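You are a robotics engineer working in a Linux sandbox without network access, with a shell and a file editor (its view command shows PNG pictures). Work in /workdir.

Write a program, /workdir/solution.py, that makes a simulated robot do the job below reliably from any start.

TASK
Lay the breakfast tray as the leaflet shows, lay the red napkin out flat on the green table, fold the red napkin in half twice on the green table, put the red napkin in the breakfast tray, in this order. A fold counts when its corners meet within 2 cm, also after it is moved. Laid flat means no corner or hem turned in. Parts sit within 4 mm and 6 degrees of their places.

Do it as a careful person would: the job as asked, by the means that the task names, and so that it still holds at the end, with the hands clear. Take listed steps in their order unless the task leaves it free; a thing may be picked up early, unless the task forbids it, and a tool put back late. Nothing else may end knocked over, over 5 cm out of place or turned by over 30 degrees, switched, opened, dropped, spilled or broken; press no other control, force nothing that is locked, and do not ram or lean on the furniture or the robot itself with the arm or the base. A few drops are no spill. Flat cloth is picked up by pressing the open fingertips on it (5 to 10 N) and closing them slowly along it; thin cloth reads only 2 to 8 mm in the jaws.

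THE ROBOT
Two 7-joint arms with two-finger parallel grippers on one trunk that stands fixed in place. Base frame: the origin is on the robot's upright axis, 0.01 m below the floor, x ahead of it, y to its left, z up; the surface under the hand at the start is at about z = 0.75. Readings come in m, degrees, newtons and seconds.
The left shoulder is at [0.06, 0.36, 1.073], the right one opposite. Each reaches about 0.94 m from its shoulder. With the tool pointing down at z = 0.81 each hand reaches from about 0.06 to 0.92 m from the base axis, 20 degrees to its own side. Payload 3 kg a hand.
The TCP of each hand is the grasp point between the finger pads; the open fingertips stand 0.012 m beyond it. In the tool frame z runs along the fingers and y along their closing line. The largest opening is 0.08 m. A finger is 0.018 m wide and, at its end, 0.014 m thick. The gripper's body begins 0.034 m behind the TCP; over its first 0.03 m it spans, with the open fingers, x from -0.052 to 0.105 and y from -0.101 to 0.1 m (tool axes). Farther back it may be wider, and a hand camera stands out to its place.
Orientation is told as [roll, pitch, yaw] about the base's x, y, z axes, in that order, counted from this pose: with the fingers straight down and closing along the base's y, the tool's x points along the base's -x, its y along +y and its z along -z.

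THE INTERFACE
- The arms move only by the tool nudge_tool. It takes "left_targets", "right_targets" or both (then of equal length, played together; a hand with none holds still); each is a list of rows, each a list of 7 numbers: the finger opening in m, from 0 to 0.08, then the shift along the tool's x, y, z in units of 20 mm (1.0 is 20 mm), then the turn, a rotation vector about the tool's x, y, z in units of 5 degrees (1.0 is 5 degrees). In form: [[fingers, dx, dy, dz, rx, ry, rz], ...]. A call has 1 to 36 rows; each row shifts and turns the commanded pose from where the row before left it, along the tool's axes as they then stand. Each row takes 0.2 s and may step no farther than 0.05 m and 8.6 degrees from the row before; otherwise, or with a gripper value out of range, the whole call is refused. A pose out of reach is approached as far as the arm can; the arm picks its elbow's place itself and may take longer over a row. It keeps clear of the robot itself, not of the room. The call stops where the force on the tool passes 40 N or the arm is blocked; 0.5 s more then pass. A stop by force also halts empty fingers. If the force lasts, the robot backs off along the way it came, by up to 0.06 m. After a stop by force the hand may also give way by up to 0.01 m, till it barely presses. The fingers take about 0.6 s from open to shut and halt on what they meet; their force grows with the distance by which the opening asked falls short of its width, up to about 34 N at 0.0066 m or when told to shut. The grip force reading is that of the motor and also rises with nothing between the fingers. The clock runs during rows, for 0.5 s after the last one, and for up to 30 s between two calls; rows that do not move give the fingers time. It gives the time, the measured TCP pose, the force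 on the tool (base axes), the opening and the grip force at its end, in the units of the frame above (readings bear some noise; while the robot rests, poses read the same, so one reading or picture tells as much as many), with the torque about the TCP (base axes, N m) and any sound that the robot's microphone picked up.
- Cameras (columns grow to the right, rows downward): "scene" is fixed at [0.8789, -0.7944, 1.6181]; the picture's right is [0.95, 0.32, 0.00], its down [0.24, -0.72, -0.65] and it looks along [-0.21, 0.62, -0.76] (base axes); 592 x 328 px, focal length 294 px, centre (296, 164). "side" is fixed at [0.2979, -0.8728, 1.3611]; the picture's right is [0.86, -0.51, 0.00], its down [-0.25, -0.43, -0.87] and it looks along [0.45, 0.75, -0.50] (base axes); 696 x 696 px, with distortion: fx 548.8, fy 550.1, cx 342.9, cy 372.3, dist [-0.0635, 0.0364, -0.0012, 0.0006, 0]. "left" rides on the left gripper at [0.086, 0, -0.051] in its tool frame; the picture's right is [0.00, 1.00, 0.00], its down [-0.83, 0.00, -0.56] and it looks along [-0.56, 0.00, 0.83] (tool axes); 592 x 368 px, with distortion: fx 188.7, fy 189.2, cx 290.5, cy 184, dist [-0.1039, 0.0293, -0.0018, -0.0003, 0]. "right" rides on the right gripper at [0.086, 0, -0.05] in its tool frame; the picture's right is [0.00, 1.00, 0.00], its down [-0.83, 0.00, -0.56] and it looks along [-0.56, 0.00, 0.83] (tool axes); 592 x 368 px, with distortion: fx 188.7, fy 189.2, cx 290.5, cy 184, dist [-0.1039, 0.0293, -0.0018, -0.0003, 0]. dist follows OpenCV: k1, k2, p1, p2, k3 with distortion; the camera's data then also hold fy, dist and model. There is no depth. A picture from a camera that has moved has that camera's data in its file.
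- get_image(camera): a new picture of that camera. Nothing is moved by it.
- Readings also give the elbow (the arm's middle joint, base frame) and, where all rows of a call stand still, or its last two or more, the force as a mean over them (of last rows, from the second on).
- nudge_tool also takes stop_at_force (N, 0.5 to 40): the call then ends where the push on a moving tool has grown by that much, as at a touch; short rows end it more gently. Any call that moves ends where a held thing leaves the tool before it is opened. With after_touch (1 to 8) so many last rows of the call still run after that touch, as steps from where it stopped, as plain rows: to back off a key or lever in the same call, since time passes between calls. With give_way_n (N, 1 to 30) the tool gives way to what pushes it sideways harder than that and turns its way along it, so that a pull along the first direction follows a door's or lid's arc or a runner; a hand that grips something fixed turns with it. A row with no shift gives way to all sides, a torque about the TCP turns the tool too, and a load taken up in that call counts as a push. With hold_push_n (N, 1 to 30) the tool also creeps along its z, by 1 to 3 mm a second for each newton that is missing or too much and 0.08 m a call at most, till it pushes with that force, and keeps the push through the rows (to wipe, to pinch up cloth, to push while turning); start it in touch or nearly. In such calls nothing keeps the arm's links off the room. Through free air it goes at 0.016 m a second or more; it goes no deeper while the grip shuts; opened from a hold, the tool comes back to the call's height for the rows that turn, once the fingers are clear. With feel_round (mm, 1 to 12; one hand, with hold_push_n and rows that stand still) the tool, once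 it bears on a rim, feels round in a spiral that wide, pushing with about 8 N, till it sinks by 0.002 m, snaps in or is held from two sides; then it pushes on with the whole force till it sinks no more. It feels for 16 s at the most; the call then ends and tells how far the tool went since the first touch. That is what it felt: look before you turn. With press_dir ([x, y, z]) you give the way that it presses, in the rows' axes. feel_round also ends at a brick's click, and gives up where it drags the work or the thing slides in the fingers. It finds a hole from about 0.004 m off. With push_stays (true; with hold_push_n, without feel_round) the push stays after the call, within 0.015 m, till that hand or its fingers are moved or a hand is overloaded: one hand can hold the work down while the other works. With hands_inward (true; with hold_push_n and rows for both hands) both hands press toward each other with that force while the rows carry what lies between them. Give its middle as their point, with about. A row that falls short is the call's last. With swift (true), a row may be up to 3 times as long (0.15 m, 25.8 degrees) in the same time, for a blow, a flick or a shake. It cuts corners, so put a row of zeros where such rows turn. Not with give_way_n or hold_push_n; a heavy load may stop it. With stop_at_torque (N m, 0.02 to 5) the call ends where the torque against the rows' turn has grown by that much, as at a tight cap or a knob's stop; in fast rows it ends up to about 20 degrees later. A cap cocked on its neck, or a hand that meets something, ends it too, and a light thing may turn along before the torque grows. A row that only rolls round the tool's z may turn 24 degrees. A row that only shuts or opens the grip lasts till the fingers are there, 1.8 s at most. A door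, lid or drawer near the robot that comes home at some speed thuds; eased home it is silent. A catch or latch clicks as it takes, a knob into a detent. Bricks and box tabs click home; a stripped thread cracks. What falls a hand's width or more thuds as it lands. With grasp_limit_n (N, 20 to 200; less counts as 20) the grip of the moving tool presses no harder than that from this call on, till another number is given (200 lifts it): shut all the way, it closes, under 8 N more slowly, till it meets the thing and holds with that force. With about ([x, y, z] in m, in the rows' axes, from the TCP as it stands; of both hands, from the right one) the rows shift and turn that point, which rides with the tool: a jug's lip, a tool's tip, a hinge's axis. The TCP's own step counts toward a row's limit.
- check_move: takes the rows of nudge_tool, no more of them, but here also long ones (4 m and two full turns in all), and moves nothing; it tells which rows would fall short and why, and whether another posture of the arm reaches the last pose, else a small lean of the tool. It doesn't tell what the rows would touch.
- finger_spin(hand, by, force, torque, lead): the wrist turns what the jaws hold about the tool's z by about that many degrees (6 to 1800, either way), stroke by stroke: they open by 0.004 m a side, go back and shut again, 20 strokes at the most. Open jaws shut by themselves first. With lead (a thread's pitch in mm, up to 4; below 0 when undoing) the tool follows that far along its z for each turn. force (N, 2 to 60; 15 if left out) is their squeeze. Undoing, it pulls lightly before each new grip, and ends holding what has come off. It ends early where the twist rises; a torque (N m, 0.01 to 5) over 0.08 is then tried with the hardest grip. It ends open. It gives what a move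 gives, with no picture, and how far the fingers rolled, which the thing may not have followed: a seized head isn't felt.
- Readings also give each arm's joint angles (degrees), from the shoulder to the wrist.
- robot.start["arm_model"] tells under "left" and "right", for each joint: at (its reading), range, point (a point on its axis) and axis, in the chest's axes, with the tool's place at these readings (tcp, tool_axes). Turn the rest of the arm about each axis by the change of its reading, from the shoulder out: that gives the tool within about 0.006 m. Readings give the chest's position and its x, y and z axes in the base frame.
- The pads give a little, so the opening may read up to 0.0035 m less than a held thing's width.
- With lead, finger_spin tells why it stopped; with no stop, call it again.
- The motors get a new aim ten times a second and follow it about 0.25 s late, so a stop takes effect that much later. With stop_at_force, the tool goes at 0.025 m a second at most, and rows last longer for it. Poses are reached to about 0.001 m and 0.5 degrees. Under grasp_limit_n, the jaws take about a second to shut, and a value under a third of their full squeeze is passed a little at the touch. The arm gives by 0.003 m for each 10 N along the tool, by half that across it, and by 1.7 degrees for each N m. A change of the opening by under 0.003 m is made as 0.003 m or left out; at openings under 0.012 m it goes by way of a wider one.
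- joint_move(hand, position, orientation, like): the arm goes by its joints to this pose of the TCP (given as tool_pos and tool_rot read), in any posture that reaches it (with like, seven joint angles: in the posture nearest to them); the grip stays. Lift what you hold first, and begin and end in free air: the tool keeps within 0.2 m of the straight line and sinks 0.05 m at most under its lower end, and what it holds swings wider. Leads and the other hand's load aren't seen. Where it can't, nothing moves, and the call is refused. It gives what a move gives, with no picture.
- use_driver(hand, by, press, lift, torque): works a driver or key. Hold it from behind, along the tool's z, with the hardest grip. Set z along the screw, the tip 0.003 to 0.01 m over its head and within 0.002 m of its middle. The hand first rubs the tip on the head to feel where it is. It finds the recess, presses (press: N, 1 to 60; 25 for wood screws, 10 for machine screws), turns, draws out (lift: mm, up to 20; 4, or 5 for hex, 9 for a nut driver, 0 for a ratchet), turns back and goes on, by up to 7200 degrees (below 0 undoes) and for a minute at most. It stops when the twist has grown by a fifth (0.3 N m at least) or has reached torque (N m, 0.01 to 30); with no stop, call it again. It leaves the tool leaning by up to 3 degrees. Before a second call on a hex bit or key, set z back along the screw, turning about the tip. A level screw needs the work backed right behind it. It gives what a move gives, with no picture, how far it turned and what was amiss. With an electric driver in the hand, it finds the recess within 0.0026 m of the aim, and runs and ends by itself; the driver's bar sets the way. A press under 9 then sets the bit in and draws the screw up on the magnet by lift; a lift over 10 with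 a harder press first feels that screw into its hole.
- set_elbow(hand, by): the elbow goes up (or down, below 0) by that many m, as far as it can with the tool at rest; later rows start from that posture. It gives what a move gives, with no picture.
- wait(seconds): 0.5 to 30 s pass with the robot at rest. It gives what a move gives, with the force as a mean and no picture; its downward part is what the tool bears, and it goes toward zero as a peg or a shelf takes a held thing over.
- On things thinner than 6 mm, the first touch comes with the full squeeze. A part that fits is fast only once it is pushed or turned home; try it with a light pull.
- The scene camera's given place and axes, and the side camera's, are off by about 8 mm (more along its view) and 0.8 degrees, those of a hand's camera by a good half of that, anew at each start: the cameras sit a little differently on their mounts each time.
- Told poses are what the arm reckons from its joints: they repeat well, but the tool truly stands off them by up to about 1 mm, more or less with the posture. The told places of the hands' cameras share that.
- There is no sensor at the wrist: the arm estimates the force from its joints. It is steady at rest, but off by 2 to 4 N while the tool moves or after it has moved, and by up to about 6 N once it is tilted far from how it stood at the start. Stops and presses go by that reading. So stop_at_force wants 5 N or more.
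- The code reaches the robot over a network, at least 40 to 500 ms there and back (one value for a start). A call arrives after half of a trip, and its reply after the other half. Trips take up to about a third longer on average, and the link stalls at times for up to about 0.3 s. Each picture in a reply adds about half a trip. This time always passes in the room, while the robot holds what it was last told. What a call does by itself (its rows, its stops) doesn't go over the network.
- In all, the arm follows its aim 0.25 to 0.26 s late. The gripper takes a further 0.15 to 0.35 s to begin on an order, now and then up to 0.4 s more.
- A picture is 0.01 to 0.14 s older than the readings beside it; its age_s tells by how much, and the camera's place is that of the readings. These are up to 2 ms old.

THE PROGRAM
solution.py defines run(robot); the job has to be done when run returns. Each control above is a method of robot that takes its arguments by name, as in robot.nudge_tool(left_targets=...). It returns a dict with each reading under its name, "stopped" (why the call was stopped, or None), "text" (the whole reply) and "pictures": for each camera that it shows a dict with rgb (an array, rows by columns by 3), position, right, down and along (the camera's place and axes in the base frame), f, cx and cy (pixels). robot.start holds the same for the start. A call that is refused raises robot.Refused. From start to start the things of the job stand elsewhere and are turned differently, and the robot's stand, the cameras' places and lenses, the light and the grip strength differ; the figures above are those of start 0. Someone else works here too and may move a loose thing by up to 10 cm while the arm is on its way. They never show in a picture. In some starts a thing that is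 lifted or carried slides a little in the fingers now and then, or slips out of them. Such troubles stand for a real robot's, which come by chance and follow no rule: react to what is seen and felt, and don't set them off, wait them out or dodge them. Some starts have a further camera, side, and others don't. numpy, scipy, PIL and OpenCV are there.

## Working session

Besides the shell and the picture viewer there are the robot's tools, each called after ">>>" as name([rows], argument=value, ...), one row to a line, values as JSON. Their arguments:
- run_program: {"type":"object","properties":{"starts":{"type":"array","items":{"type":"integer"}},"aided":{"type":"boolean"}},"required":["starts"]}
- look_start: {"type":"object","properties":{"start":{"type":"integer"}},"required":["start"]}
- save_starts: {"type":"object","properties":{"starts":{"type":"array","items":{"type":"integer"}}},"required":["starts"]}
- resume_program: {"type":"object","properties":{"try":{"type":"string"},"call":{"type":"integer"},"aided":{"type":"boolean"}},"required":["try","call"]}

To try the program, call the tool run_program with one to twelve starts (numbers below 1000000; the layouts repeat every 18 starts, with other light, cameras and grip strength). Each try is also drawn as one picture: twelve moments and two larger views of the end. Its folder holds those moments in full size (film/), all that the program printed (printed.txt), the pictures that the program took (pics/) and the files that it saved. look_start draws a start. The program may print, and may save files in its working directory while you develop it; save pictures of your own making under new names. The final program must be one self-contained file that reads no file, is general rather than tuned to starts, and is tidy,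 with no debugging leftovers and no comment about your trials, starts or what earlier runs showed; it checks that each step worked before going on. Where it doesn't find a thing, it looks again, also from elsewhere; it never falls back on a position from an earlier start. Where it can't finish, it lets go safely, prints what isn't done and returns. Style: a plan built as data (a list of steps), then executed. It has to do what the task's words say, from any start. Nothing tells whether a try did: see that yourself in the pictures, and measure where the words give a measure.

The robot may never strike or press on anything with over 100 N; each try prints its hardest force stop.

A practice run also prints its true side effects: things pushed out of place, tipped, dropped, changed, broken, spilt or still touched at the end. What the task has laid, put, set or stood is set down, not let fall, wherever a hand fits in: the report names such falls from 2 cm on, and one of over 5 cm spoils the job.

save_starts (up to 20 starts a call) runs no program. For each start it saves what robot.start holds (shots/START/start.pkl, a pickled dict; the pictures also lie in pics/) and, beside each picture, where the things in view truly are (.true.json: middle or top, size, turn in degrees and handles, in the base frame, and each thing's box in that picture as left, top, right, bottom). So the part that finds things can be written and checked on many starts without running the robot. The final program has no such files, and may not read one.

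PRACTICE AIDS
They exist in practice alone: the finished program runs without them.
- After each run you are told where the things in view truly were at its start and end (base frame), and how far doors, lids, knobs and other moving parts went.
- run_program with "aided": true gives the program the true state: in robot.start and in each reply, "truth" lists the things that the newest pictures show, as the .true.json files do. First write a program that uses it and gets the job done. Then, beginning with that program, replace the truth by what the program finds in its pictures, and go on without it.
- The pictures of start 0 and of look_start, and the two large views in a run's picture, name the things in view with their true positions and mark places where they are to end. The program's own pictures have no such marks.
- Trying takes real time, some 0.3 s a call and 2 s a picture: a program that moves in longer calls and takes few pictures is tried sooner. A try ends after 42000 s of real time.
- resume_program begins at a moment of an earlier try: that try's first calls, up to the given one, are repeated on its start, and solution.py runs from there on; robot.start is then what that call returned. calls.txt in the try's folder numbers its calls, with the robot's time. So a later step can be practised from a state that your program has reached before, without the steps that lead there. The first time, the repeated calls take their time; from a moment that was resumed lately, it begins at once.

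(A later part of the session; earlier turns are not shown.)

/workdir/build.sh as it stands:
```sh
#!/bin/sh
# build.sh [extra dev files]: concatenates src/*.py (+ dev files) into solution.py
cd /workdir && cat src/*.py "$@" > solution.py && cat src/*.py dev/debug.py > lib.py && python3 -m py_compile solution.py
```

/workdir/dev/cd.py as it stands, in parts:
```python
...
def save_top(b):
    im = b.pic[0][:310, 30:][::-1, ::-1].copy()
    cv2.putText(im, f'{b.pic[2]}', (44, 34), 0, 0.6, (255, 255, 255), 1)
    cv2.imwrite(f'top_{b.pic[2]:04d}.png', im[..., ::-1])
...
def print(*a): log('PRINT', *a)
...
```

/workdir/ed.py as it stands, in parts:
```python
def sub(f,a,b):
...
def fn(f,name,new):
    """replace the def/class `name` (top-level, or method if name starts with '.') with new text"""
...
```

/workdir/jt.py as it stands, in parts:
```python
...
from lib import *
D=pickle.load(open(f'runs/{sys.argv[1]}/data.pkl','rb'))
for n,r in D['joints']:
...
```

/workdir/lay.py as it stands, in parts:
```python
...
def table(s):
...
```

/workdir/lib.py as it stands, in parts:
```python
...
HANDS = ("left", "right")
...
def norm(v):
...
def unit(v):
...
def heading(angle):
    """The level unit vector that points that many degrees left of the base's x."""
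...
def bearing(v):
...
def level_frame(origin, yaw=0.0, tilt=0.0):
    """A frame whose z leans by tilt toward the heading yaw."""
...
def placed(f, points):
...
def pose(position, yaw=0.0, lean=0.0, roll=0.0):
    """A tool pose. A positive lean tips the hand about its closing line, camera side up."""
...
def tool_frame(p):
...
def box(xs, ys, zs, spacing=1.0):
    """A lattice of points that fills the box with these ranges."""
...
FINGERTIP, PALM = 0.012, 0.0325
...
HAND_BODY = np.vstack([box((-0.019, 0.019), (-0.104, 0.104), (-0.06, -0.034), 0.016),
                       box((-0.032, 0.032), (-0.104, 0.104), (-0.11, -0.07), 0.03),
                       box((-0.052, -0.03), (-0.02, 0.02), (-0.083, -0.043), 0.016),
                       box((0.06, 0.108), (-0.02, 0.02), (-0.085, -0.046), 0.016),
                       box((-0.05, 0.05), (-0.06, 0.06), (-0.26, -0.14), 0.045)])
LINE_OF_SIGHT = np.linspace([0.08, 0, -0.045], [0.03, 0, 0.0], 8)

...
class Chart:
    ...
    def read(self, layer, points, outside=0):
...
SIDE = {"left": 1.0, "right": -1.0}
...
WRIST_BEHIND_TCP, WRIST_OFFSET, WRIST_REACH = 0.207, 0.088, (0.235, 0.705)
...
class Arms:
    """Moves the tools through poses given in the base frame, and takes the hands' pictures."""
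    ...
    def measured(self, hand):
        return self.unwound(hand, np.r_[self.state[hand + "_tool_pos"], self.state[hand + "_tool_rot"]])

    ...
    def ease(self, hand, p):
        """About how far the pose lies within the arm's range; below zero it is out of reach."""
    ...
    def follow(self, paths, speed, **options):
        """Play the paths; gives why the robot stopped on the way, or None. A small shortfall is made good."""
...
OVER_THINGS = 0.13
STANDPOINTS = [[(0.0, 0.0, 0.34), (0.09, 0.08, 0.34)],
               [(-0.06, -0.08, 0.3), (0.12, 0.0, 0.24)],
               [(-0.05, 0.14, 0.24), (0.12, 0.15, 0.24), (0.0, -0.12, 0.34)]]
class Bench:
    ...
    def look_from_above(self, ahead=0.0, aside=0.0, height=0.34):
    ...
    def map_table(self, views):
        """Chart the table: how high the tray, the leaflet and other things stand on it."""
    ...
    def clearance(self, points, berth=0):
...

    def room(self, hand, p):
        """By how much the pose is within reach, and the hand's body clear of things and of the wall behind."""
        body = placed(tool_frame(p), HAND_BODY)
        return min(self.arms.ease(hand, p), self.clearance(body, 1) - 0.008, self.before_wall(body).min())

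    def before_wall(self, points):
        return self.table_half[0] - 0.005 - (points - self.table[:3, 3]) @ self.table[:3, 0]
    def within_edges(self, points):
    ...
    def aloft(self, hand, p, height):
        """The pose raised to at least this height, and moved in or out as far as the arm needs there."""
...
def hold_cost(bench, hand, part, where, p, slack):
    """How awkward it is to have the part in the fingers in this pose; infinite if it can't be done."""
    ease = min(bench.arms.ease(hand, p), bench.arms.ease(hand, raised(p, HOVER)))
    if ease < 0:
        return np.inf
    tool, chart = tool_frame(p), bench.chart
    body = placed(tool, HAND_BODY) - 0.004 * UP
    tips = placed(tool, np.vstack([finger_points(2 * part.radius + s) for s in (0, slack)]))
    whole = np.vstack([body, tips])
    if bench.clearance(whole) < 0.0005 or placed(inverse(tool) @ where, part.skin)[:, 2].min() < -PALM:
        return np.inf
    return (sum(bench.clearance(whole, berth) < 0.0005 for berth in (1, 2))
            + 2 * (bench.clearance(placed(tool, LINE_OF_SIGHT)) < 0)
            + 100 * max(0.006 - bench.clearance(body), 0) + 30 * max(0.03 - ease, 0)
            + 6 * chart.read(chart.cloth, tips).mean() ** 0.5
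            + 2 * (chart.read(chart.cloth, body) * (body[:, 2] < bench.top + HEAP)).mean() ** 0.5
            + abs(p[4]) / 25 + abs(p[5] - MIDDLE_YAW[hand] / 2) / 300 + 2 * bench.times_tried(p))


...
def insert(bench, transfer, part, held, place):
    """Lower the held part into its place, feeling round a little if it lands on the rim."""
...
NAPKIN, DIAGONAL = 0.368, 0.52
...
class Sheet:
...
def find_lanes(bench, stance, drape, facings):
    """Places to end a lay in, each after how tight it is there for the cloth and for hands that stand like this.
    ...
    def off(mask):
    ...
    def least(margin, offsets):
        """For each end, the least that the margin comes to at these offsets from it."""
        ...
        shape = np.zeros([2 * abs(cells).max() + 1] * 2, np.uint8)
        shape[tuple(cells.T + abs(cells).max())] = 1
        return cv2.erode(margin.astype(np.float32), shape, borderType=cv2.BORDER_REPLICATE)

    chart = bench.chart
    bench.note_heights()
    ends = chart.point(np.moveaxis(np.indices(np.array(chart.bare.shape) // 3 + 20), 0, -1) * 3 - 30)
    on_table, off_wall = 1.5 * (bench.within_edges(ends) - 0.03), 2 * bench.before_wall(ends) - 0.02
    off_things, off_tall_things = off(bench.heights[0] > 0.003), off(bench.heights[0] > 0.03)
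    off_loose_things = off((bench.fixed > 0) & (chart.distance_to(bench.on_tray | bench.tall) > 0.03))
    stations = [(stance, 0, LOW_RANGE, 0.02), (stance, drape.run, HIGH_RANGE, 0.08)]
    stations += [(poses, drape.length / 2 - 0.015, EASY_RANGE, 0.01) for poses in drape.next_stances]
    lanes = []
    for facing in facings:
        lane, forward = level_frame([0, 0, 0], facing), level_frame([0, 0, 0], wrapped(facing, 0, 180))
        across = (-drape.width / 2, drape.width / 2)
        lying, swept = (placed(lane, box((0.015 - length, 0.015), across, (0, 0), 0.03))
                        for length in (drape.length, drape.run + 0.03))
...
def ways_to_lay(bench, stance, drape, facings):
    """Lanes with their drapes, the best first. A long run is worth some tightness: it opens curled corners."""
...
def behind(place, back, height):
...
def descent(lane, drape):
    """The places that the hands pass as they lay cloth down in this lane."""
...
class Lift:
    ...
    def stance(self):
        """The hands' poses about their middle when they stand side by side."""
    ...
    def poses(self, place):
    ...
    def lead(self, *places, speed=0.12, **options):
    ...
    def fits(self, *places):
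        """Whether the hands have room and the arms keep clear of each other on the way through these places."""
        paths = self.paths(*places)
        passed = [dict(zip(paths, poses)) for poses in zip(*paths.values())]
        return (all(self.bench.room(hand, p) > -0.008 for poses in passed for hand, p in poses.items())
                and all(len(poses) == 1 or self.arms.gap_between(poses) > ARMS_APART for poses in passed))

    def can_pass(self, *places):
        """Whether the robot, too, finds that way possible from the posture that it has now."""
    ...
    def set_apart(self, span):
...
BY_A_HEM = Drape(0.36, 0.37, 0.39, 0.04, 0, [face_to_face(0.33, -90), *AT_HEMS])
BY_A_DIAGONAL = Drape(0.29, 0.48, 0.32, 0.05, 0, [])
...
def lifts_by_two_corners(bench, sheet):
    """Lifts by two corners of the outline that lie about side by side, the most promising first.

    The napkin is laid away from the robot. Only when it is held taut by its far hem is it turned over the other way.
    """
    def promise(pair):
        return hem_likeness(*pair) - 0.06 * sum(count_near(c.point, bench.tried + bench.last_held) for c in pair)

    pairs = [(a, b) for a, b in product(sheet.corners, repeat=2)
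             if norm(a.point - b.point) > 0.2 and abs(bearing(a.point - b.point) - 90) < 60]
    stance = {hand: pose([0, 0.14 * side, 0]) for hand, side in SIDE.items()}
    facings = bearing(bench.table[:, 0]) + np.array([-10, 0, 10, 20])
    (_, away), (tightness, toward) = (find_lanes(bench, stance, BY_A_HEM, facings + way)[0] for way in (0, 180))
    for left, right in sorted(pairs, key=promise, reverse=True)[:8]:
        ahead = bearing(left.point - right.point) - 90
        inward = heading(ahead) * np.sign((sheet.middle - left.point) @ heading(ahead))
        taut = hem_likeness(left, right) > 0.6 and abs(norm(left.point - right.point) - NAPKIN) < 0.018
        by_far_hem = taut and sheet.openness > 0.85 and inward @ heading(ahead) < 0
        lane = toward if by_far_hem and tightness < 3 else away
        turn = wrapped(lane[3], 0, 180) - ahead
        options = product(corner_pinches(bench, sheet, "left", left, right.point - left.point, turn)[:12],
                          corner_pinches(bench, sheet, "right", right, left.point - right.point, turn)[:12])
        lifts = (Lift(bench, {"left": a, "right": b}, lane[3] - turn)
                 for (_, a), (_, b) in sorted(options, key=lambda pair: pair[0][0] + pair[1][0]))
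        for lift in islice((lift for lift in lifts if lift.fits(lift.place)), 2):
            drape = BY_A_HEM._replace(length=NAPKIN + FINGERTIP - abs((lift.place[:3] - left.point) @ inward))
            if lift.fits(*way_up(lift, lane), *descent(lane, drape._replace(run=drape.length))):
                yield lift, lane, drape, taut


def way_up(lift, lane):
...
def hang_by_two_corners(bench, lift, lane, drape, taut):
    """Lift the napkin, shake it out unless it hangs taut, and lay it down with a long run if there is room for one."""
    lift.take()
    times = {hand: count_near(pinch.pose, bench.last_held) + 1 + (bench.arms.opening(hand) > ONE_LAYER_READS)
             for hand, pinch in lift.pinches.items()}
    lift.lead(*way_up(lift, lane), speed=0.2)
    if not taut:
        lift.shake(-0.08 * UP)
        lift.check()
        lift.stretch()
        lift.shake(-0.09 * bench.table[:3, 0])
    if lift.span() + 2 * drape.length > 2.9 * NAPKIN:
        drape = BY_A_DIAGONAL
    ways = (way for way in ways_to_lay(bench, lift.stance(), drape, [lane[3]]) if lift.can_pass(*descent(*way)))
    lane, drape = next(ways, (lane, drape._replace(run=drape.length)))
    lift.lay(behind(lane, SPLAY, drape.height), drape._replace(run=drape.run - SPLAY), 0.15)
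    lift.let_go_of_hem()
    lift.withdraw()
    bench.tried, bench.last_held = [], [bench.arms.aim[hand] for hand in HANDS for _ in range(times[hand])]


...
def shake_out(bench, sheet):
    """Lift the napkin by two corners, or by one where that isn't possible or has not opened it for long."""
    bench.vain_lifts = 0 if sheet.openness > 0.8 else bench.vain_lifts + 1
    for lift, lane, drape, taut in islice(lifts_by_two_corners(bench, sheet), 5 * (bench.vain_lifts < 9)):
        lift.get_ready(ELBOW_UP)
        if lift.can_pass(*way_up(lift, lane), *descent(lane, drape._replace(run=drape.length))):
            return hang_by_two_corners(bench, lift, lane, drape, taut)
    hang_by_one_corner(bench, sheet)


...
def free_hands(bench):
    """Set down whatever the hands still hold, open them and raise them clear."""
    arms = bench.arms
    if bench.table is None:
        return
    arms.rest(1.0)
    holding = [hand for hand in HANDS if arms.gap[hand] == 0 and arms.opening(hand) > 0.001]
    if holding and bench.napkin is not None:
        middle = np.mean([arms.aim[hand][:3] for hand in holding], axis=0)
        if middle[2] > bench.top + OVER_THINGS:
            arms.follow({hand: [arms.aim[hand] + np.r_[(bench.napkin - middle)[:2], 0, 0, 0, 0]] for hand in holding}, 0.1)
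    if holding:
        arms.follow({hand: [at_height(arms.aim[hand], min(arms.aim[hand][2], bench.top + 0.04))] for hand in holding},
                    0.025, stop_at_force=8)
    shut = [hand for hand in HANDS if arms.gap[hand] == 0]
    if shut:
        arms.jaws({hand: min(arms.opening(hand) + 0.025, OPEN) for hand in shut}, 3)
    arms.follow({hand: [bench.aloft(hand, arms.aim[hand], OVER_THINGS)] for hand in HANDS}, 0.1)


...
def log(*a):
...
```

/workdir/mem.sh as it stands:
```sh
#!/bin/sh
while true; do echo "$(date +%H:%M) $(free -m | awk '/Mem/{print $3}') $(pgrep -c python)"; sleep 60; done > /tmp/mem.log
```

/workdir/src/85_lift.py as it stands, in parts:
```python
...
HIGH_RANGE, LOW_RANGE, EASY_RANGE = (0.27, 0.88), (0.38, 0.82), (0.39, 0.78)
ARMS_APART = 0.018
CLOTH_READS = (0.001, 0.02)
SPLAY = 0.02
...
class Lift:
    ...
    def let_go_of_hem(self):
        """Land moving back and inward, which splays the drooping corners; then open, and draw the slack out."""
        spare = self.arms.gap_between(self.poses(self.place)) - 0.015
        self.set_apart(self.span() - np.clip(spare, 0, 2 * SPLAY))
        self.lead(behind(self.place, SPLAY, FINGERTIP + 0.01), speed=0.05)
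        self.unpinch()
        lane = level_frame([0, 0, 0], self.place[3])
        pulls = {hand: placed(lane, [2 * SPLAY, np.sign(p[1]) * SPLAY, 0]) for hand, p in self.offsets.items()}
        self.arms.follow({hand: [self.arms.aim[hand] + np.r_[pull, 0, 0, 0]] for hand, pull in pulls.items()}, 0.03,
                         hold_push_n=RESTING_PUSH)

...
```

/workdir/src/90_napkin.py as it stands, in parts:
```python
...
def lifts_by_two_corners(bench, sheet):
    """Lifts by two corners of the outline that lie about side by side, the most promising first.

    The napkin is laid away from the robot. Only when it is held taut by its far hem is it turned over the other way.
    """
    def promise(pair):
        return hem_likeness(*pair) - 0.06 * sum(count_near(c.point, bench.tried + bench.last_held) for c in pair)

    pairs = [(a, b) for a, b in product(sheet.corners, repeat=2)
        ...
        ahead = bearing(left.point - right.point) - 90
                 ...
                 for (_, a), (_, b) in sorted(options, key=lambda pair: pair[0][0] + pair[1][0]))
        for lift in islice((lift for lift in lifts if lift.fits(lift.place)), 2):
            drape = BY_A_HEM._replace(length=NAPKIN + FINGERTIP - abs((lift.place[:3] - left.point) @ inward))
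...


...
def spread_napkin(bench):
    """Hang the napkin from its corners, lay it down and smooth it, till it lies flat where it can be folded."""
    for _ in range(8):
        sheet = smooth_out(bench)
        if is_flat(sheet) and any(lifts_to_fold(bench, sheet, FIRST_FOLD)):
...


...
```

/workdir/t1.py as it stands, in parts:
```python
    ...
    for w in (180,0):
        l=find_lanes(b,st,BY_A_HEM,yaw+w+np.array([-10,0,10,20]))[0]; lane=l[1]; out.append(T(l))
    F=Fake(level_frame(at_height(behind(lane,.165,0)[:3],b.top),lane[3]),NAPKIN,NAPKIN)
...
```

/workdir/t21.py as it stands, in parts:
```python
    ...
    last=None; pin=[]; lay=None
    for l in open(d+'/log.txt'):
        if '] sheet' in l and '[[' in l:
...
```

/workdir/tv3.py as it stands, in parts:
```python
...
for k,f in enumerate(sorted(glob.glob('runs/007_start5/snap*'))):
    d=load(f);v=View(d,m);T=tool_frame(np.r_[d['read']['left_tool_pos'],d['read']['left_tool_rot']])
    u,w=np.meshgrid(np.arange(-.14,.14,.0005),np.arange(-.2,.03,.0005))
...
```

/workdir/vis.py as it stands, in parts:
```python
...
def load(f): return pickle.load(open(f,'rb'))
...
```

View /workdir/pics/a.png

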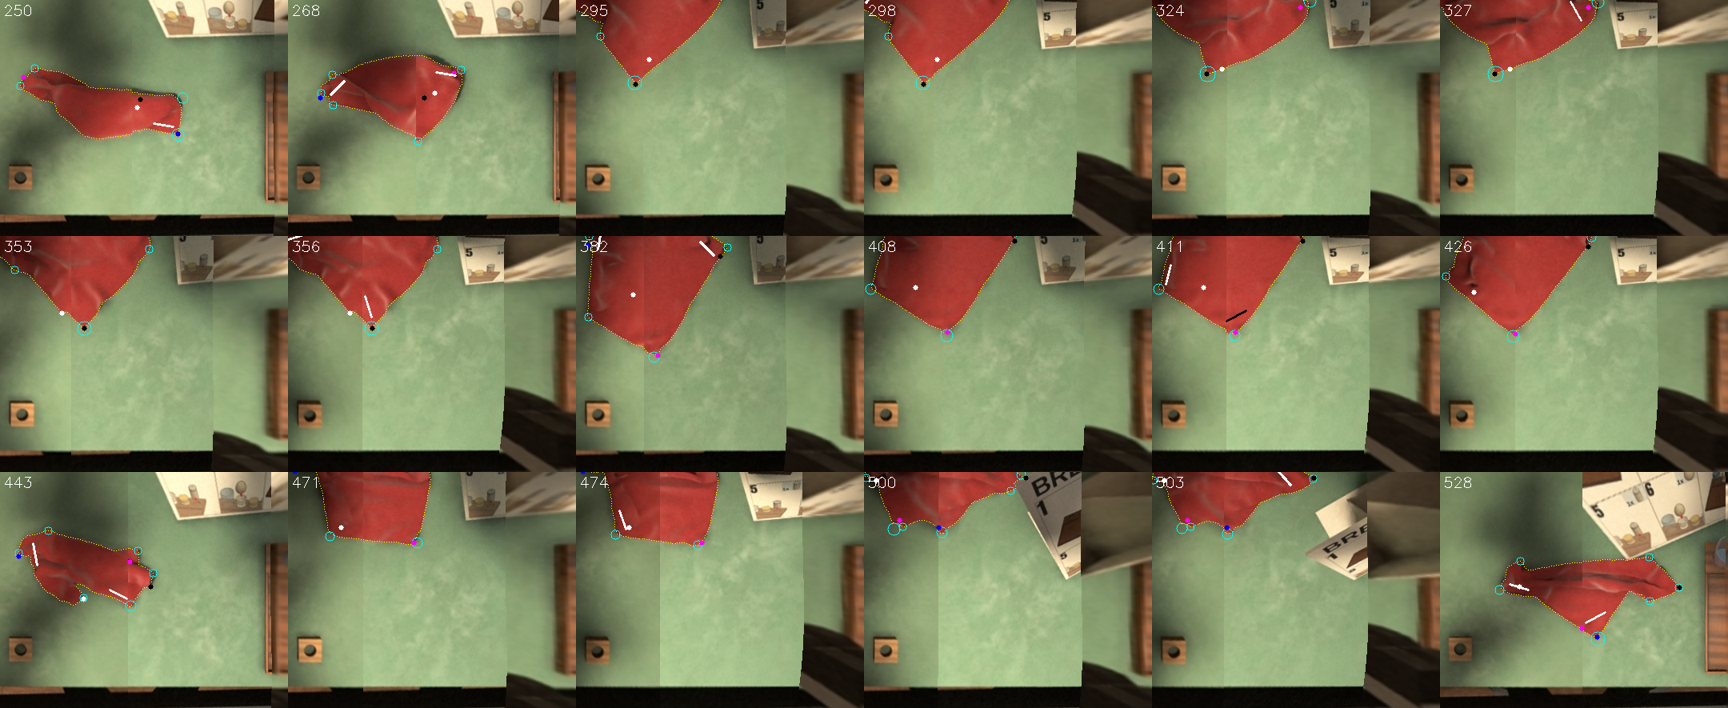

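```bash
cd /workdir && python3 - <<'E'
from ed import *
sub('src/20_shapes.py',"""                       box((-0.05, 0.05), (-0.06, 0.06), (-0.26, -0.14), 0.045)])
""","""                       box((-0.02, 0.02), (-0.088, 0.088), (-0.16, -0.13)),
                       box((-0.05, 0.05), (-0.06, 0.06), (-0.26, -0.14), 0.045)])
# The forearm's core and the wrist's underside, in a level frame at the top of the hand, x away from the shoulder.
FOREARM, FOREARM_RADIUS = np.vstack([[0, 0, 0], box((-0.36, -0.088), (-0.07, 0), (0, 0), 0.05)[::2]]), 0.055
UNDER_WRIST = box((-0.18, -0.02), (-0.13, 0.055), (-0.045, -0.045), 0.06)[::2]
""")
fn('src/50_arms.py','.gap_between','''
    def wrist_frame(self, hand, p):
        flange = placed(tool_frame(p), [0, 0, -WRIST_BEHIND_TCP])
        return level_frame(flange, bearing(flange - self.shoulder[hand]))

    def gap_between(self, poses):
        """About how far the hands and the forearms stay apart in these poses."""
        left, right = ([(placed(tool_frame(p), HAND_BODY), 0), (placed(self.wrist_frame(hand, p), FOREARM), FOREARM_RADIUS)]
                       for hand, p in poses.items())
        return min(cdist(a, b).min() - a_radius - b_radius for (a, a_radius), (b, b_radius) in product(left, right))
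''')
fn('src/60_bench.py','.room','''
    def room(self, hand, p):
        """By how much the pose is within reach, and the hand and its wrist clear of things and of the wall behind."""
        body = np.vstack([placed(tool_frame(p), HAND_BODY), placed(self.arms.wrist_frame(hand, p), UNDER_WRIST)])
        return min(self.arms.ease(hand, p), self.clearance(body, 1) - 0.008, self.before_wall(body).min())
''')
sub('src/70_parts.py',"""    if ease < 0:
        return np.inf
""","""    if ease < 0 or bench.clearance(placed(bench.arms.wrist_frame(hand, p), UNDER_WRIST)) < 0:
        return np.inf
""")
sub('src/85_lift.py',"""    off_things, off_tall_things = off(bench.heights[0] > 0.003), off(bench.heights[0] > 0.03)
""","""    off_things, off_tall_things, off_leaflet = (off(bench.heights[0] > height) for height in (0.003, 0.03, 0.16))
""")
sub('src/85_lift.py',"""                body = placed(tool, HAND_BODY)
                margins += [stretch - near, 1.5 * (far - stretch), least(off_tall_things, body) + leeway,
                            least(off_wall, body)]
""","""                body = placed(tool, HAND_BODY)
                wrist = placed(level_frame(tool[:3, 3], -20 * SIDE[hand]), UNDER_WRIST)
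                margins += [stretch - near, 1.5 * (far - stretch), least(off_tall_things, body) + leeway,
                            least(off_leaflet, wrist) + 2 * leeway - 0.03, least(off_wall, body)]
""")
sub('src/90_napkin.py',"""    The napkin is laid away from the robot. Only when it is held taut by its far hem is it turned over the other way.
""","""    The held hem leads, or it would end turned back. A mere bundle is not laid close to the table's near edge.
""")
sub('src/90_napkin.py',"""    facings = bearing(bench.table[:, 0]) + np.array([-10, 0, 10, 20])
    (_, away), (tightness, toward) = (find_lanes(bench, stance, BY_A_HEM, facings + way)[0] for way in (0, 180))
""","""    facings = bearing(bench.table[:, 0]) + np.arange(-30, 21, 10)
    away, toward = (find_lanes(bench, stance, BY_A_HEM, facings + way)[0][1] for way in (0, 180))
""")
sub('src/90_napkin.py',"""        by_far_hem = taut and sheet.openness > 0.85 and inward @ heading(ahead) < 0
        lane = toward if by_far_hem and tightness < 3 else away
""","""        least_behind = 0.02 if bench.within_edges(toward[:3]) > 0.12 else 0.08
        lane = toward if (sheet.middle - left.point) @ heading(ahead) > least_behind else away
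""")
sub('src/90_napkin.py',"""    lift.lead(*way_up(lift, lane), speed=0.2)
    if not taut:""","""    lift.lead(*way_up(lift, lane), speed=0.2)
    span = lift.span()
    if not taut:""")
sub('src/90_napkin.py',"""    if lift.span() + 2 * drape.length > 2.9 * NAPKIN:
        drape = BY_A_DIAGONAL
    ways = (way for way in ways_to_lay(bench, lift.stance(), drape, [lane[3]]) if lift.can_pass(*descent(*way)))
    lane, drape = next(ways, (lane, drape._replace(run=drape.length)))
""","""    hanging = BY_A_DIAGONAL if lift.span() + 2 * drape.length > 2.9 * NAPKIN else drape
    for way in ways_to_lay(bench, lift.stance(), hanging, [lane[3]]):
        if lift.can_pass(*descent(*way)):
            lane, drape = way
            break
    else:
        lift.set_apart(span)
""")
sub('src/90_napkin.py',"""            drape = BY_A_HEM._replace(length=NAPKIN + FINGERTIP - abs((lift.place[:3] - left.point) @ inward))
            if lift.fits(*way_up(lift, lane), *descent(lane, drape._replace(run=drape.length))):
""","""            length = NAPKIN + FINGERTIP - abs((lift.place[:3] - left.point) @ inward)
            drape = BY_A_HEM._replace(length=length, run=length)
            if lift.fits(*way_up(lift, lane), *descent(lane, drape)):
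""")
sub('src/90_napkin.py',"""        if lift.can_pass(*way_up(lift, lane), *descent(lane, drape._replace(run=drape.length))):""","""        if lift.can_pass(*way_up(lift, lane), *descent(lane, drape)):""")
sub('src/95_plan.py',"""    arms.follow({hand: [bench.aloft(hand, arms.aim[hand], OVER_THINGS)] for hand in HANDS}, 0.1)
""","""    if arms.follow({hand: [bench.aloft(hand, arms.aim[hand], OVER_THINGS)] for hand in HANDS}, 0.1):
        apart = np.r_[0.025 * unit(arms.aim["left"][:2] - arms.aim["right"][:2]), 0, 0, 0, 0]
        arms.follow({hand: [arms.aim[hand] + side * apart] for hand, side in SIDE.items()}, 0.05)
""")
E
sed -i 's/np.array(\[-10,0,10,20\])/np.arange(-30,21,10)/' t1.py; ./build.sh && OMP_NUM_THREADS=1 timeout 550 python3 t1.py 051_start0 042_start2 051_start3 042_start4 042_start5 051_start6 034_start7 042_start10 042_start12 042_start13 063_start19 051_start20 051_start28 051_start32 051_start34 063_start35 073_start46 2>&1 | cut -c1-220 | tail -60
python3 - <<'E'
from lib import *
a=Arms.__new__(Arms); a.shoulder={'left':np.array([.06,.36,1.07]),'right':np.array([.06,-.36,1.07])}
print(a.gap_between({'left':pose([.583,-.014,.755],2),'right':pose([.712,-.12,.756],165)}))
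E
```

```text
0 [0.76 0.03] 1 [-30   2]@180 3.4 [3 3]@0 2.9 yy | F1 r0.21 t55[-15  11]@135 0.5 | F2 t55[-22   1]@180 0.0 1111111 2s
2 [0.73 0.05] 10 [-21  26]@150 2.9 [6 2]@-20 2.7 yy | F1 r0.27 t55[-16  16]@135 0.6 | F2 t55[-9  2]@0 0.0 1011111 2s
3 [ 0.6  -0.07] 3 [-19  26]@150 1.0 [11  9]@-30 1.0 yy | F1 r0.32 t55[-3  2]@-45 0.1 | F2 t55[-4  8]@0 0.0 1111111 2s
4 [ 0.75 -0.03] -6 [-30   7]@180 1.0 [3 7]@0 0.8 yy | F1 r0.21 t55[-16  15]@135 0.3 | F2 t38[-25   3]@180 0.0 1111111 4s
5 [ 0.67 -0.15] -12 [-29  15]@180 1.3 [ 4 14]@0 0.9 yy | F1 r0.21 t55[-15  22]@135 0.1 | F2 t22[-6 12]@0 0.0 1111111 5s
6 [ 0.71 -0.14] -10 [-30  13]@180 1.1 [ 3 13]@0 0.8 yy | F1 r0.21 t55[-15  27]@135 0.2 | F2 t38[-22  12]@180 0.0 1111111 4s
7 [ 0.66 -0.13] 2 [-22  25]@160 1.6 [7 9]@-10 2.3 yy | F1 r0.32 t55[-15  29]@135 0.3 | F2 t55[-4 14]@0 0.0 1111111 2s
10 [ 0.56 -0.14] -2 [-20  28]@150 2.8 [10 11]@-30 2.7 yy | F1 r0.32 t55[-15  26]@135 0.5 | F2 t55[-4 13]@0 0.1 1111111 1s
12 [ 0.62 -0.05] 4 [-19  27]@150 1.2 [10  9]@-30 1.3 yy | F1 r0.32 t55[-3  2]@-45 0.2 | F2 t55[-5  7]@0 0.0 1011111 2s
13 [0.72 0.07] 4 [-27   9]@170 1.9 [6 3]@-10 1.7 yy | F1 r0.27 t55[-16  14]@135 0.5 | F2 t55[-9  1]@0 0.1 1111111 2s
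19 [ 0.66 -0.17] 12 [-21  28]@150 1.4 [ 7 26]@20 1.8 yy | F1 r0.21 t55[-1 13]@-45 0.0 0010000 4s
20 [ 0.64 -0.01] 10 [-18  27]@150 1.7 [9 6]@-30 1.5 yy | F1 r0.32 t55[-3  2]@-45 0.2 | F2 t55[-7  6]@0 0.0 1011111 2s
28 [ 0.56 -0.34] -2 [-19  18]@200 21.2 [12 30]@20 22.0 yy | F1 r0.21 t55[-5 30]@135 0.8 | F2 t55[16 31]@0 0.4 1011110 3s
32 [ 0.78 -0.07] 2 [-30   7]@180 2.4 [2 7]@0 1.8 yy | F1 r0.21 t55[-17  19]@135 0.6 | F2 t55[-7  8]@0 0.0 1011111 2s
34 [ 0.61 -0.27] -5 [-22  16]@200 2.5 [10 27]@20 1.8 yy | F1 r0.32 t55[-16  30]@135 0.7 | F2 t55[ 1 18]@0 0.1 1111111 2s
35 [0.76 0.07] 8 [-29   7]@170 8.6 [1 2]@0 8.0 yy | F1 r0.27 t55[-17  12]@135 1.2 | F2 t55[-9  2]@0 0.0 1010111 2s
46 [ 0.56 -0.14] -2 [-20  28]@150 2.8 [ 9 10]@-30 2.4 yy | F1 r0.32 t55[-15  27]@135 0.5 | F2 t55[-4 14]@0 0.1 1111111 2s
0.017562703651286322
```

```bash
cd /workdir && cat > /tmp/g.py <<'E'
import sys; sys.path.insert(0,'/workdir')
from lib import *
import pickle,glob
a=Arms.__new__(Arms); a.shoulder={'left':np.array([.06,.36,1.07]),'right':np.array([.06,-.36,1.07])}
def parts(poses):
    left, right = ([(placed(tool_frame(p), HAND_BODY), 0), (placed(a.wrist_frame(hand, p), FOREARM), FOREARM_RADIUS)] for hand, p in poses.items())
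    return [round(1e3*(cdist(x, y).min() - r - s)) for (x, r), (y, s) in product(left, right)]
print('hh hl lh ll',parts({'left':pose([.583,-.014,.755],2),'right':pose([.712,-.12,.756],165)}))
rows=[]
for d in sorted(glob.glob('runs/0[3-7]*_start*')):
    try: D=pickle.load(open(d+'/data.pkl','rb')); L=open(d+'/log.txt').read().split('\n')
    except Exception: continue
    bad={int(l[1:].split()[0]):l[l.index('!')+13:][:70] for l in L if '  !' in l and ('leant' in l or 'other arm' in l)}
    prev=-9
    for n,r in D.get('joints',[]):
        if 'left_tool_pos' not in r: continue
        P={h:np.r_[r[h+'_tool_pos'],r[h+'_tool_rot']] for h in HANDS}
        if norm(P['left'][:3]-P['right'][:3])>.33: continue
        g=parts(P)
        if (min(g)<19 or n in bad):
            if n>prev+4 or (n in bad and n-1 not in bad and n-2 not in bad): rows.append((min(g),g,d[5:],n,bad.get(n,'')))
            prev=n
for r in sorted(rows)[:70]: print(*r)
E
python3 /tmp/g.py
```

```text
hh hl lh ll [37, 18, 48, 34]
-31 [22, 53, -31, -15] 073_start46 625 
-31 [28, 103, -31, -15] 063_start35 498 
-26 [47, 69, -26, -22] 051_start31 707 
-21 [7, -17, -21, 1] 060_start7 218 ['left hand out of reach, approached as far as the arm can: row 9 (row
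-19 [59, 85, -19, 0] 073_start46 414 
-11 [50, 63, -11, -7] 042_start10 417 
-6 [21, 55, -6, 7] 042_start10 217 
-4 [27, 66, -4, 10] 073_start46 558 
-4 [30, 56, -4, 14] 051_start20 247 
-2 [74, 122, -2, 9] 073_start46 359 
-1 [35, 94, -1, 18] 073_start40 368 
0 [4, 26, 0, 9] 051_start31 534 
0 [7, 10, 10, 0] 056_start0 13 
0 [55, 85, 0, 22] 073_start41 795 
1 [1, 78, 74, 99] 051_start31 584 
2 [2, 37, 35, 56] 051_start31 661 
2 [2, 74, 73, 95] 051_start0 522 
2 [2, 76, 72, 82] 073_start42 812 
2 [2, 80, 80, 106] 044_start7 19 ['stopped in row 18 (right hand): the force on the tool passed its lim
3 [3, 34, 15, 37] 073_start46 643 
3 [3, 75, 74, 97] 051_start34 373 
3 [39, 47, 3, 24] 051_start20 432 
4 [23, 63, 4, 15] 073_start45 326 
5 [5, 42, 25, 44] 051_start27 291 ['stopped in row 10 (left hand): the force on the tool passed its limi
5 [5, 72, 74, 96] 051_start20 336 
5 [5, 76, 44, 56] 044_start7 17 
5 [38, 112, 5, 24] 051_start6 551 
6 [6, 59, 64, 84] 073_start38 618 
6 [31, 72, 6, 22] 051_start27 257 
7 [7, 10, 27, 24] 051_start31 551 
7 [122, 138, 7, 26] 051_start6 217 
8 [8, 46, 49, 68] 063_start35 542 
8 [8, 58, 63, 84] 063_start35 433 
8 [8, 79, 82, 103] 073_start37 609 
8 [11, 10, 16, 8] 051_start20 591 
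8 [56, 102, 8, 24] 073_start42 371 
8 [69, 93, 8, 27] 051_start0 318 
9 [9, 42, 32, 53] 073_start44 535 
9 [21, 54, 9, 25] 073_start46 716 
9 [32, 65, 9, 30] 073_start46 450 
9 [45, 77, 9, 23] 073_start39 919 
9 [46, 74, 9, 20] 073_start40 339 
9 [65, 62, 9, 30] 073_start45 216 
9 [74, 122, 9, 21] 073_start46 584 
10 [10, 39, 17, 45] 051_start28 514 
10 [10, 73, 68, 94] 063_start35 408 
10 [10, 77, 81, 102] 073_start39 839 
10 [10, 85, 86, 110] 073_start39 813 
10 [10, 86, 85, 110] 051_start28 671 
10 [10, 87, 86, 113] 073_start37 436 
10 [37, 10, 38, 27] 063_start19 592 
10 [53, 127, 10, 32] 051_start3 416 
10 [59, 10, 138, 21] 073_start37 869 
10 [85, 146, 10, 26] 042_start4 250 
11 [11, 65, 62, 87] 051_start3 702 
11 [32, 104, 11, 33] 051_start32 846 
12 [12, 39, 44, 60] 063_start35 805 
12 [12, 66, 66, 88] 051_start32 557 
12 [12, 73, 68, 94] 073_start39 582 
12 [12, 88, 68, 89] 073_start40 814 
12 [12, 88, 77, 99] 051_start3 471 
12 [12, 91, 93, 118] 073_start39 704 
12 [100, 131, 12, 18] 051_start3 717 
13 [13, 41, 27, 43] 073_start46 576 
13 [13, 67, 47, 69] 073_start41 948 
13 [13, 87, 64, 89] 073_start42 583 
13 [13, 87, 66, 86] 073_start41 290 
13 [13, 87, 68, 89] 073_start41 562 
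13 [13, 87, 85, 111] 042_start2 482 
13 [13, 87, 87, 111] 073_start37 1014 
```

```bash
cd /workdir && python3 - <<'E'
from ed import *
fn('src/50_arms.py','.gap_between','''
    def gap_between(self, poses):
        """About how far the hands and the forearms stay apart in these poses."""
        hands = [placed(tool_frame(p), HAND_BODY) for p in poses.values()]
        forearms = [placed(self.wrist_frame(hand, p), FOREARM)[:, :2] for hand, p in poses.items()]
        return min(cdist(*hands).min(), cdist(*forearms).min() - 2 * FOREARM_RADIUS)
''')
sub('src/85_lift.py',"ARMS_APART = 0.018\n","ARMS_APART, LEAST_SPAN = 0.018, 0.19\n")
sub('src/85_lift.py',"spare = self.arms.gap_between(self.poses(self.place)) - 0.015","spare = min(self.arms.gap_between(self.poses(self.place)) - ARMS_APART, self.span() - LEAST_SPAN)")
sub('src/90_napkin.py',"if lift.fits(lift.place)), 2):","if lift.span() > LEAST_SPAN and lift.fits(lift.place)), 2):")
sub('src/90_napkin.py','''can be folded."""
    for _ in range(8):''','''can be folded."""
    bench.map_table([view for standpoint in STANDPOINTS[0] for view in bench.look_from_above(*standpoint)])
    for _ in range(8):''')
sub('dev/cd.py',"im = b.pic[0][:310, 30:][::-1, ::-1].copy()","im = b.pic[0][15:325, 30:][::-1, ::-1].copy()")
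E
./build.sh && OMP_NUM_THREADS=1 timeout 550 python3 t1.py 051_start0 042_start2 051_start3 042_start4 042_start5 051_start6 034_start7 042_start10 042_start12 042_start13 063_start19 051_start20 051_start28 051_start32 051_start34 063_start35 073_start46 2>&1 | cut -c1-220 | tail -60
```

```text
0 [0.76 0.03] 1 [-30   2]@180 3.4 [3 3]@0 2.9 yy | F1 r0.21 t55[-15  11]@135 0.5 | F2 t55[-8  2]@0 0.0 1111111 1s
2 [0.73 0.05] 10 [-21  26]@150 2.9 [6 2]@-20 2.7 yy | F1 r0.27 t55[-16  16]@135 0.6 | F2 t55[-9  2]@0 0.0 1111111 1s
3 [ 0.6  -0.07] 3 [-19  26]@150 1.0 [11  9]@-30 1.0 yy | F1 r0.32 t55[-3  2]@-45 0.1 | F2 t55[-4  8]@0 0.0 1111111 1s
4 [ 0.75 -0.03] -6 [-30   7]@180 1.0 [3 7]@0 0.8 yy | F1 r0.21 t55[-16  15]@135 0.3 | F2 t55[-5  4]@0 0.0 1111111 2s
5 [ 0.67 -0.15] -12 [-29  15]@180 1.3 [ 4 14]@0 0.9 yy | F1 r0.27 t55[-16  30]@135 0.5 | F2 t55[-6 12]@0 0.0 1111111 2s
6 [ 0.71 -0.14] -10 [-30  13]@180 1.1 [ 3 13]@0 0.8 yy | F1 r0.27 t55[-17  30]@135 1.0 | F2 t55[-7 11]@0 0.0 1111111 2s
7 [ 0.66 -0.13] 2 [-22  25]@160 1.6 [7 9]@-10 2.3 yy | F1 r0.32 t55[-15  29]@135 0.3 | F2 t55[-4 14]@0 0.0 1111111 1s
10 [ 0.56 -0.14] -2 [-20  28]@150 2.8 [10 11]@-30 2.7 yy | F1 r0.32 t55[-15  26]@135 0.5 | F2 t55[-4 13]@0 0.1 1111111 1s
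12 [ 0.62 -0.05] 4 [-19  27]@150 1.2 [10  9]@-30 1.3 yy | F1 r0.32 t55[-3  2]@-45 0.2 | F2 t55[-5  7]@0 0.0 1111111 1s
13 [0.72 0.07] 4 [-27   9]@170 1.9 [6 3]@-10 1.7 yy | F1 r0.27 t55[-16  14]@135 0.5 | F2 t55[-9  1]@0 0.1 1111111 1s
19 [ 0.66 -0.17] 12 [-21  28]@150 1.4 [ 7 26]@20 1.8 yy | F1 r0.21 t55[-1 13]@-45 0.0 | F2 t55[-1 18]@0 0.0 1011111 2s
20 [ 0.64 -0.01] 10 [-18  27]@150 1.7 [9 6]@-30 1.5 yy | F1 r0.32 t55[-3  2]@-45 0.2 | F2 t55[-7  6]@0 0.0 1111111 1s
28 [ 0.56 -0.34] -2 [-19  18]@200 21.2 [12 30]@20 22.0 yy | F1 r0.21 t55[-5 30]@135 0.8 | F2 t55[16 31]@0 0.4 1111111 2s
32 [ 0.78 -0.07] 2 [-30   7]@180 2.4 [2 7]@0 1.8 yy | F1 r0.21 t55[-17  19]@135 0.6 | F2 t55[-7  8]@0 0.0 1111111 1s
34 [ 0.61 -0.27] -5 [-22  16]@200 2.5 [10 27]@20 1.8 yy | F1 r0.32 t55[-16  30]@135 0.7 | F2 t55[ 1 18]@0 0.1 1111111 1s
35 [0.76 0.07] 8 [-29   7]@170 8.6 [1 2]@0 8.0 yy | F1 r0.27 t55[-17  12]@135 1.2 | F2 t55[-9  2]@0 0.0 1110111 1s
46 [ 0.56 -0.14] -2 [-20  28]@150 2.8 [ 9 10]@-30 2.4 yy | F1 r0.32 t55[-15  27]@135 0.5 | F2 t55[-4 14]@0 0.1 1111111 1s
```

```bash
cd /workdir && sed -i 's/^LIMIT = .*/LIMIT = 1800/' dev/r4.py && ./build.sh dev/debug.py dev/cd.py dev/r4.py && OMP_NUM_THREADS=1 timeout 500 python3 mock.py 2>&1 | cut -c1-200 | tail -8; ls /tmp/mem.log; pgrep -a mem.sh
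```

```text
[215 0s] PRINT put the napkin in the tray: again
[387 0s] PRINT lay the napkin out flat: the napkin does not lie flat
[390 0s] PRINT not done: lay the napkin out flat
[390 0s] PRINT not done: fold the napkin in half
[390 0s] PRINT not done: fold the napkin in half again
[390 0s] PRINT not done: put the napkin in the tray
[390 0s] END real 22
ls: cannot access '/tmp/mem.log': No such file or directory
```

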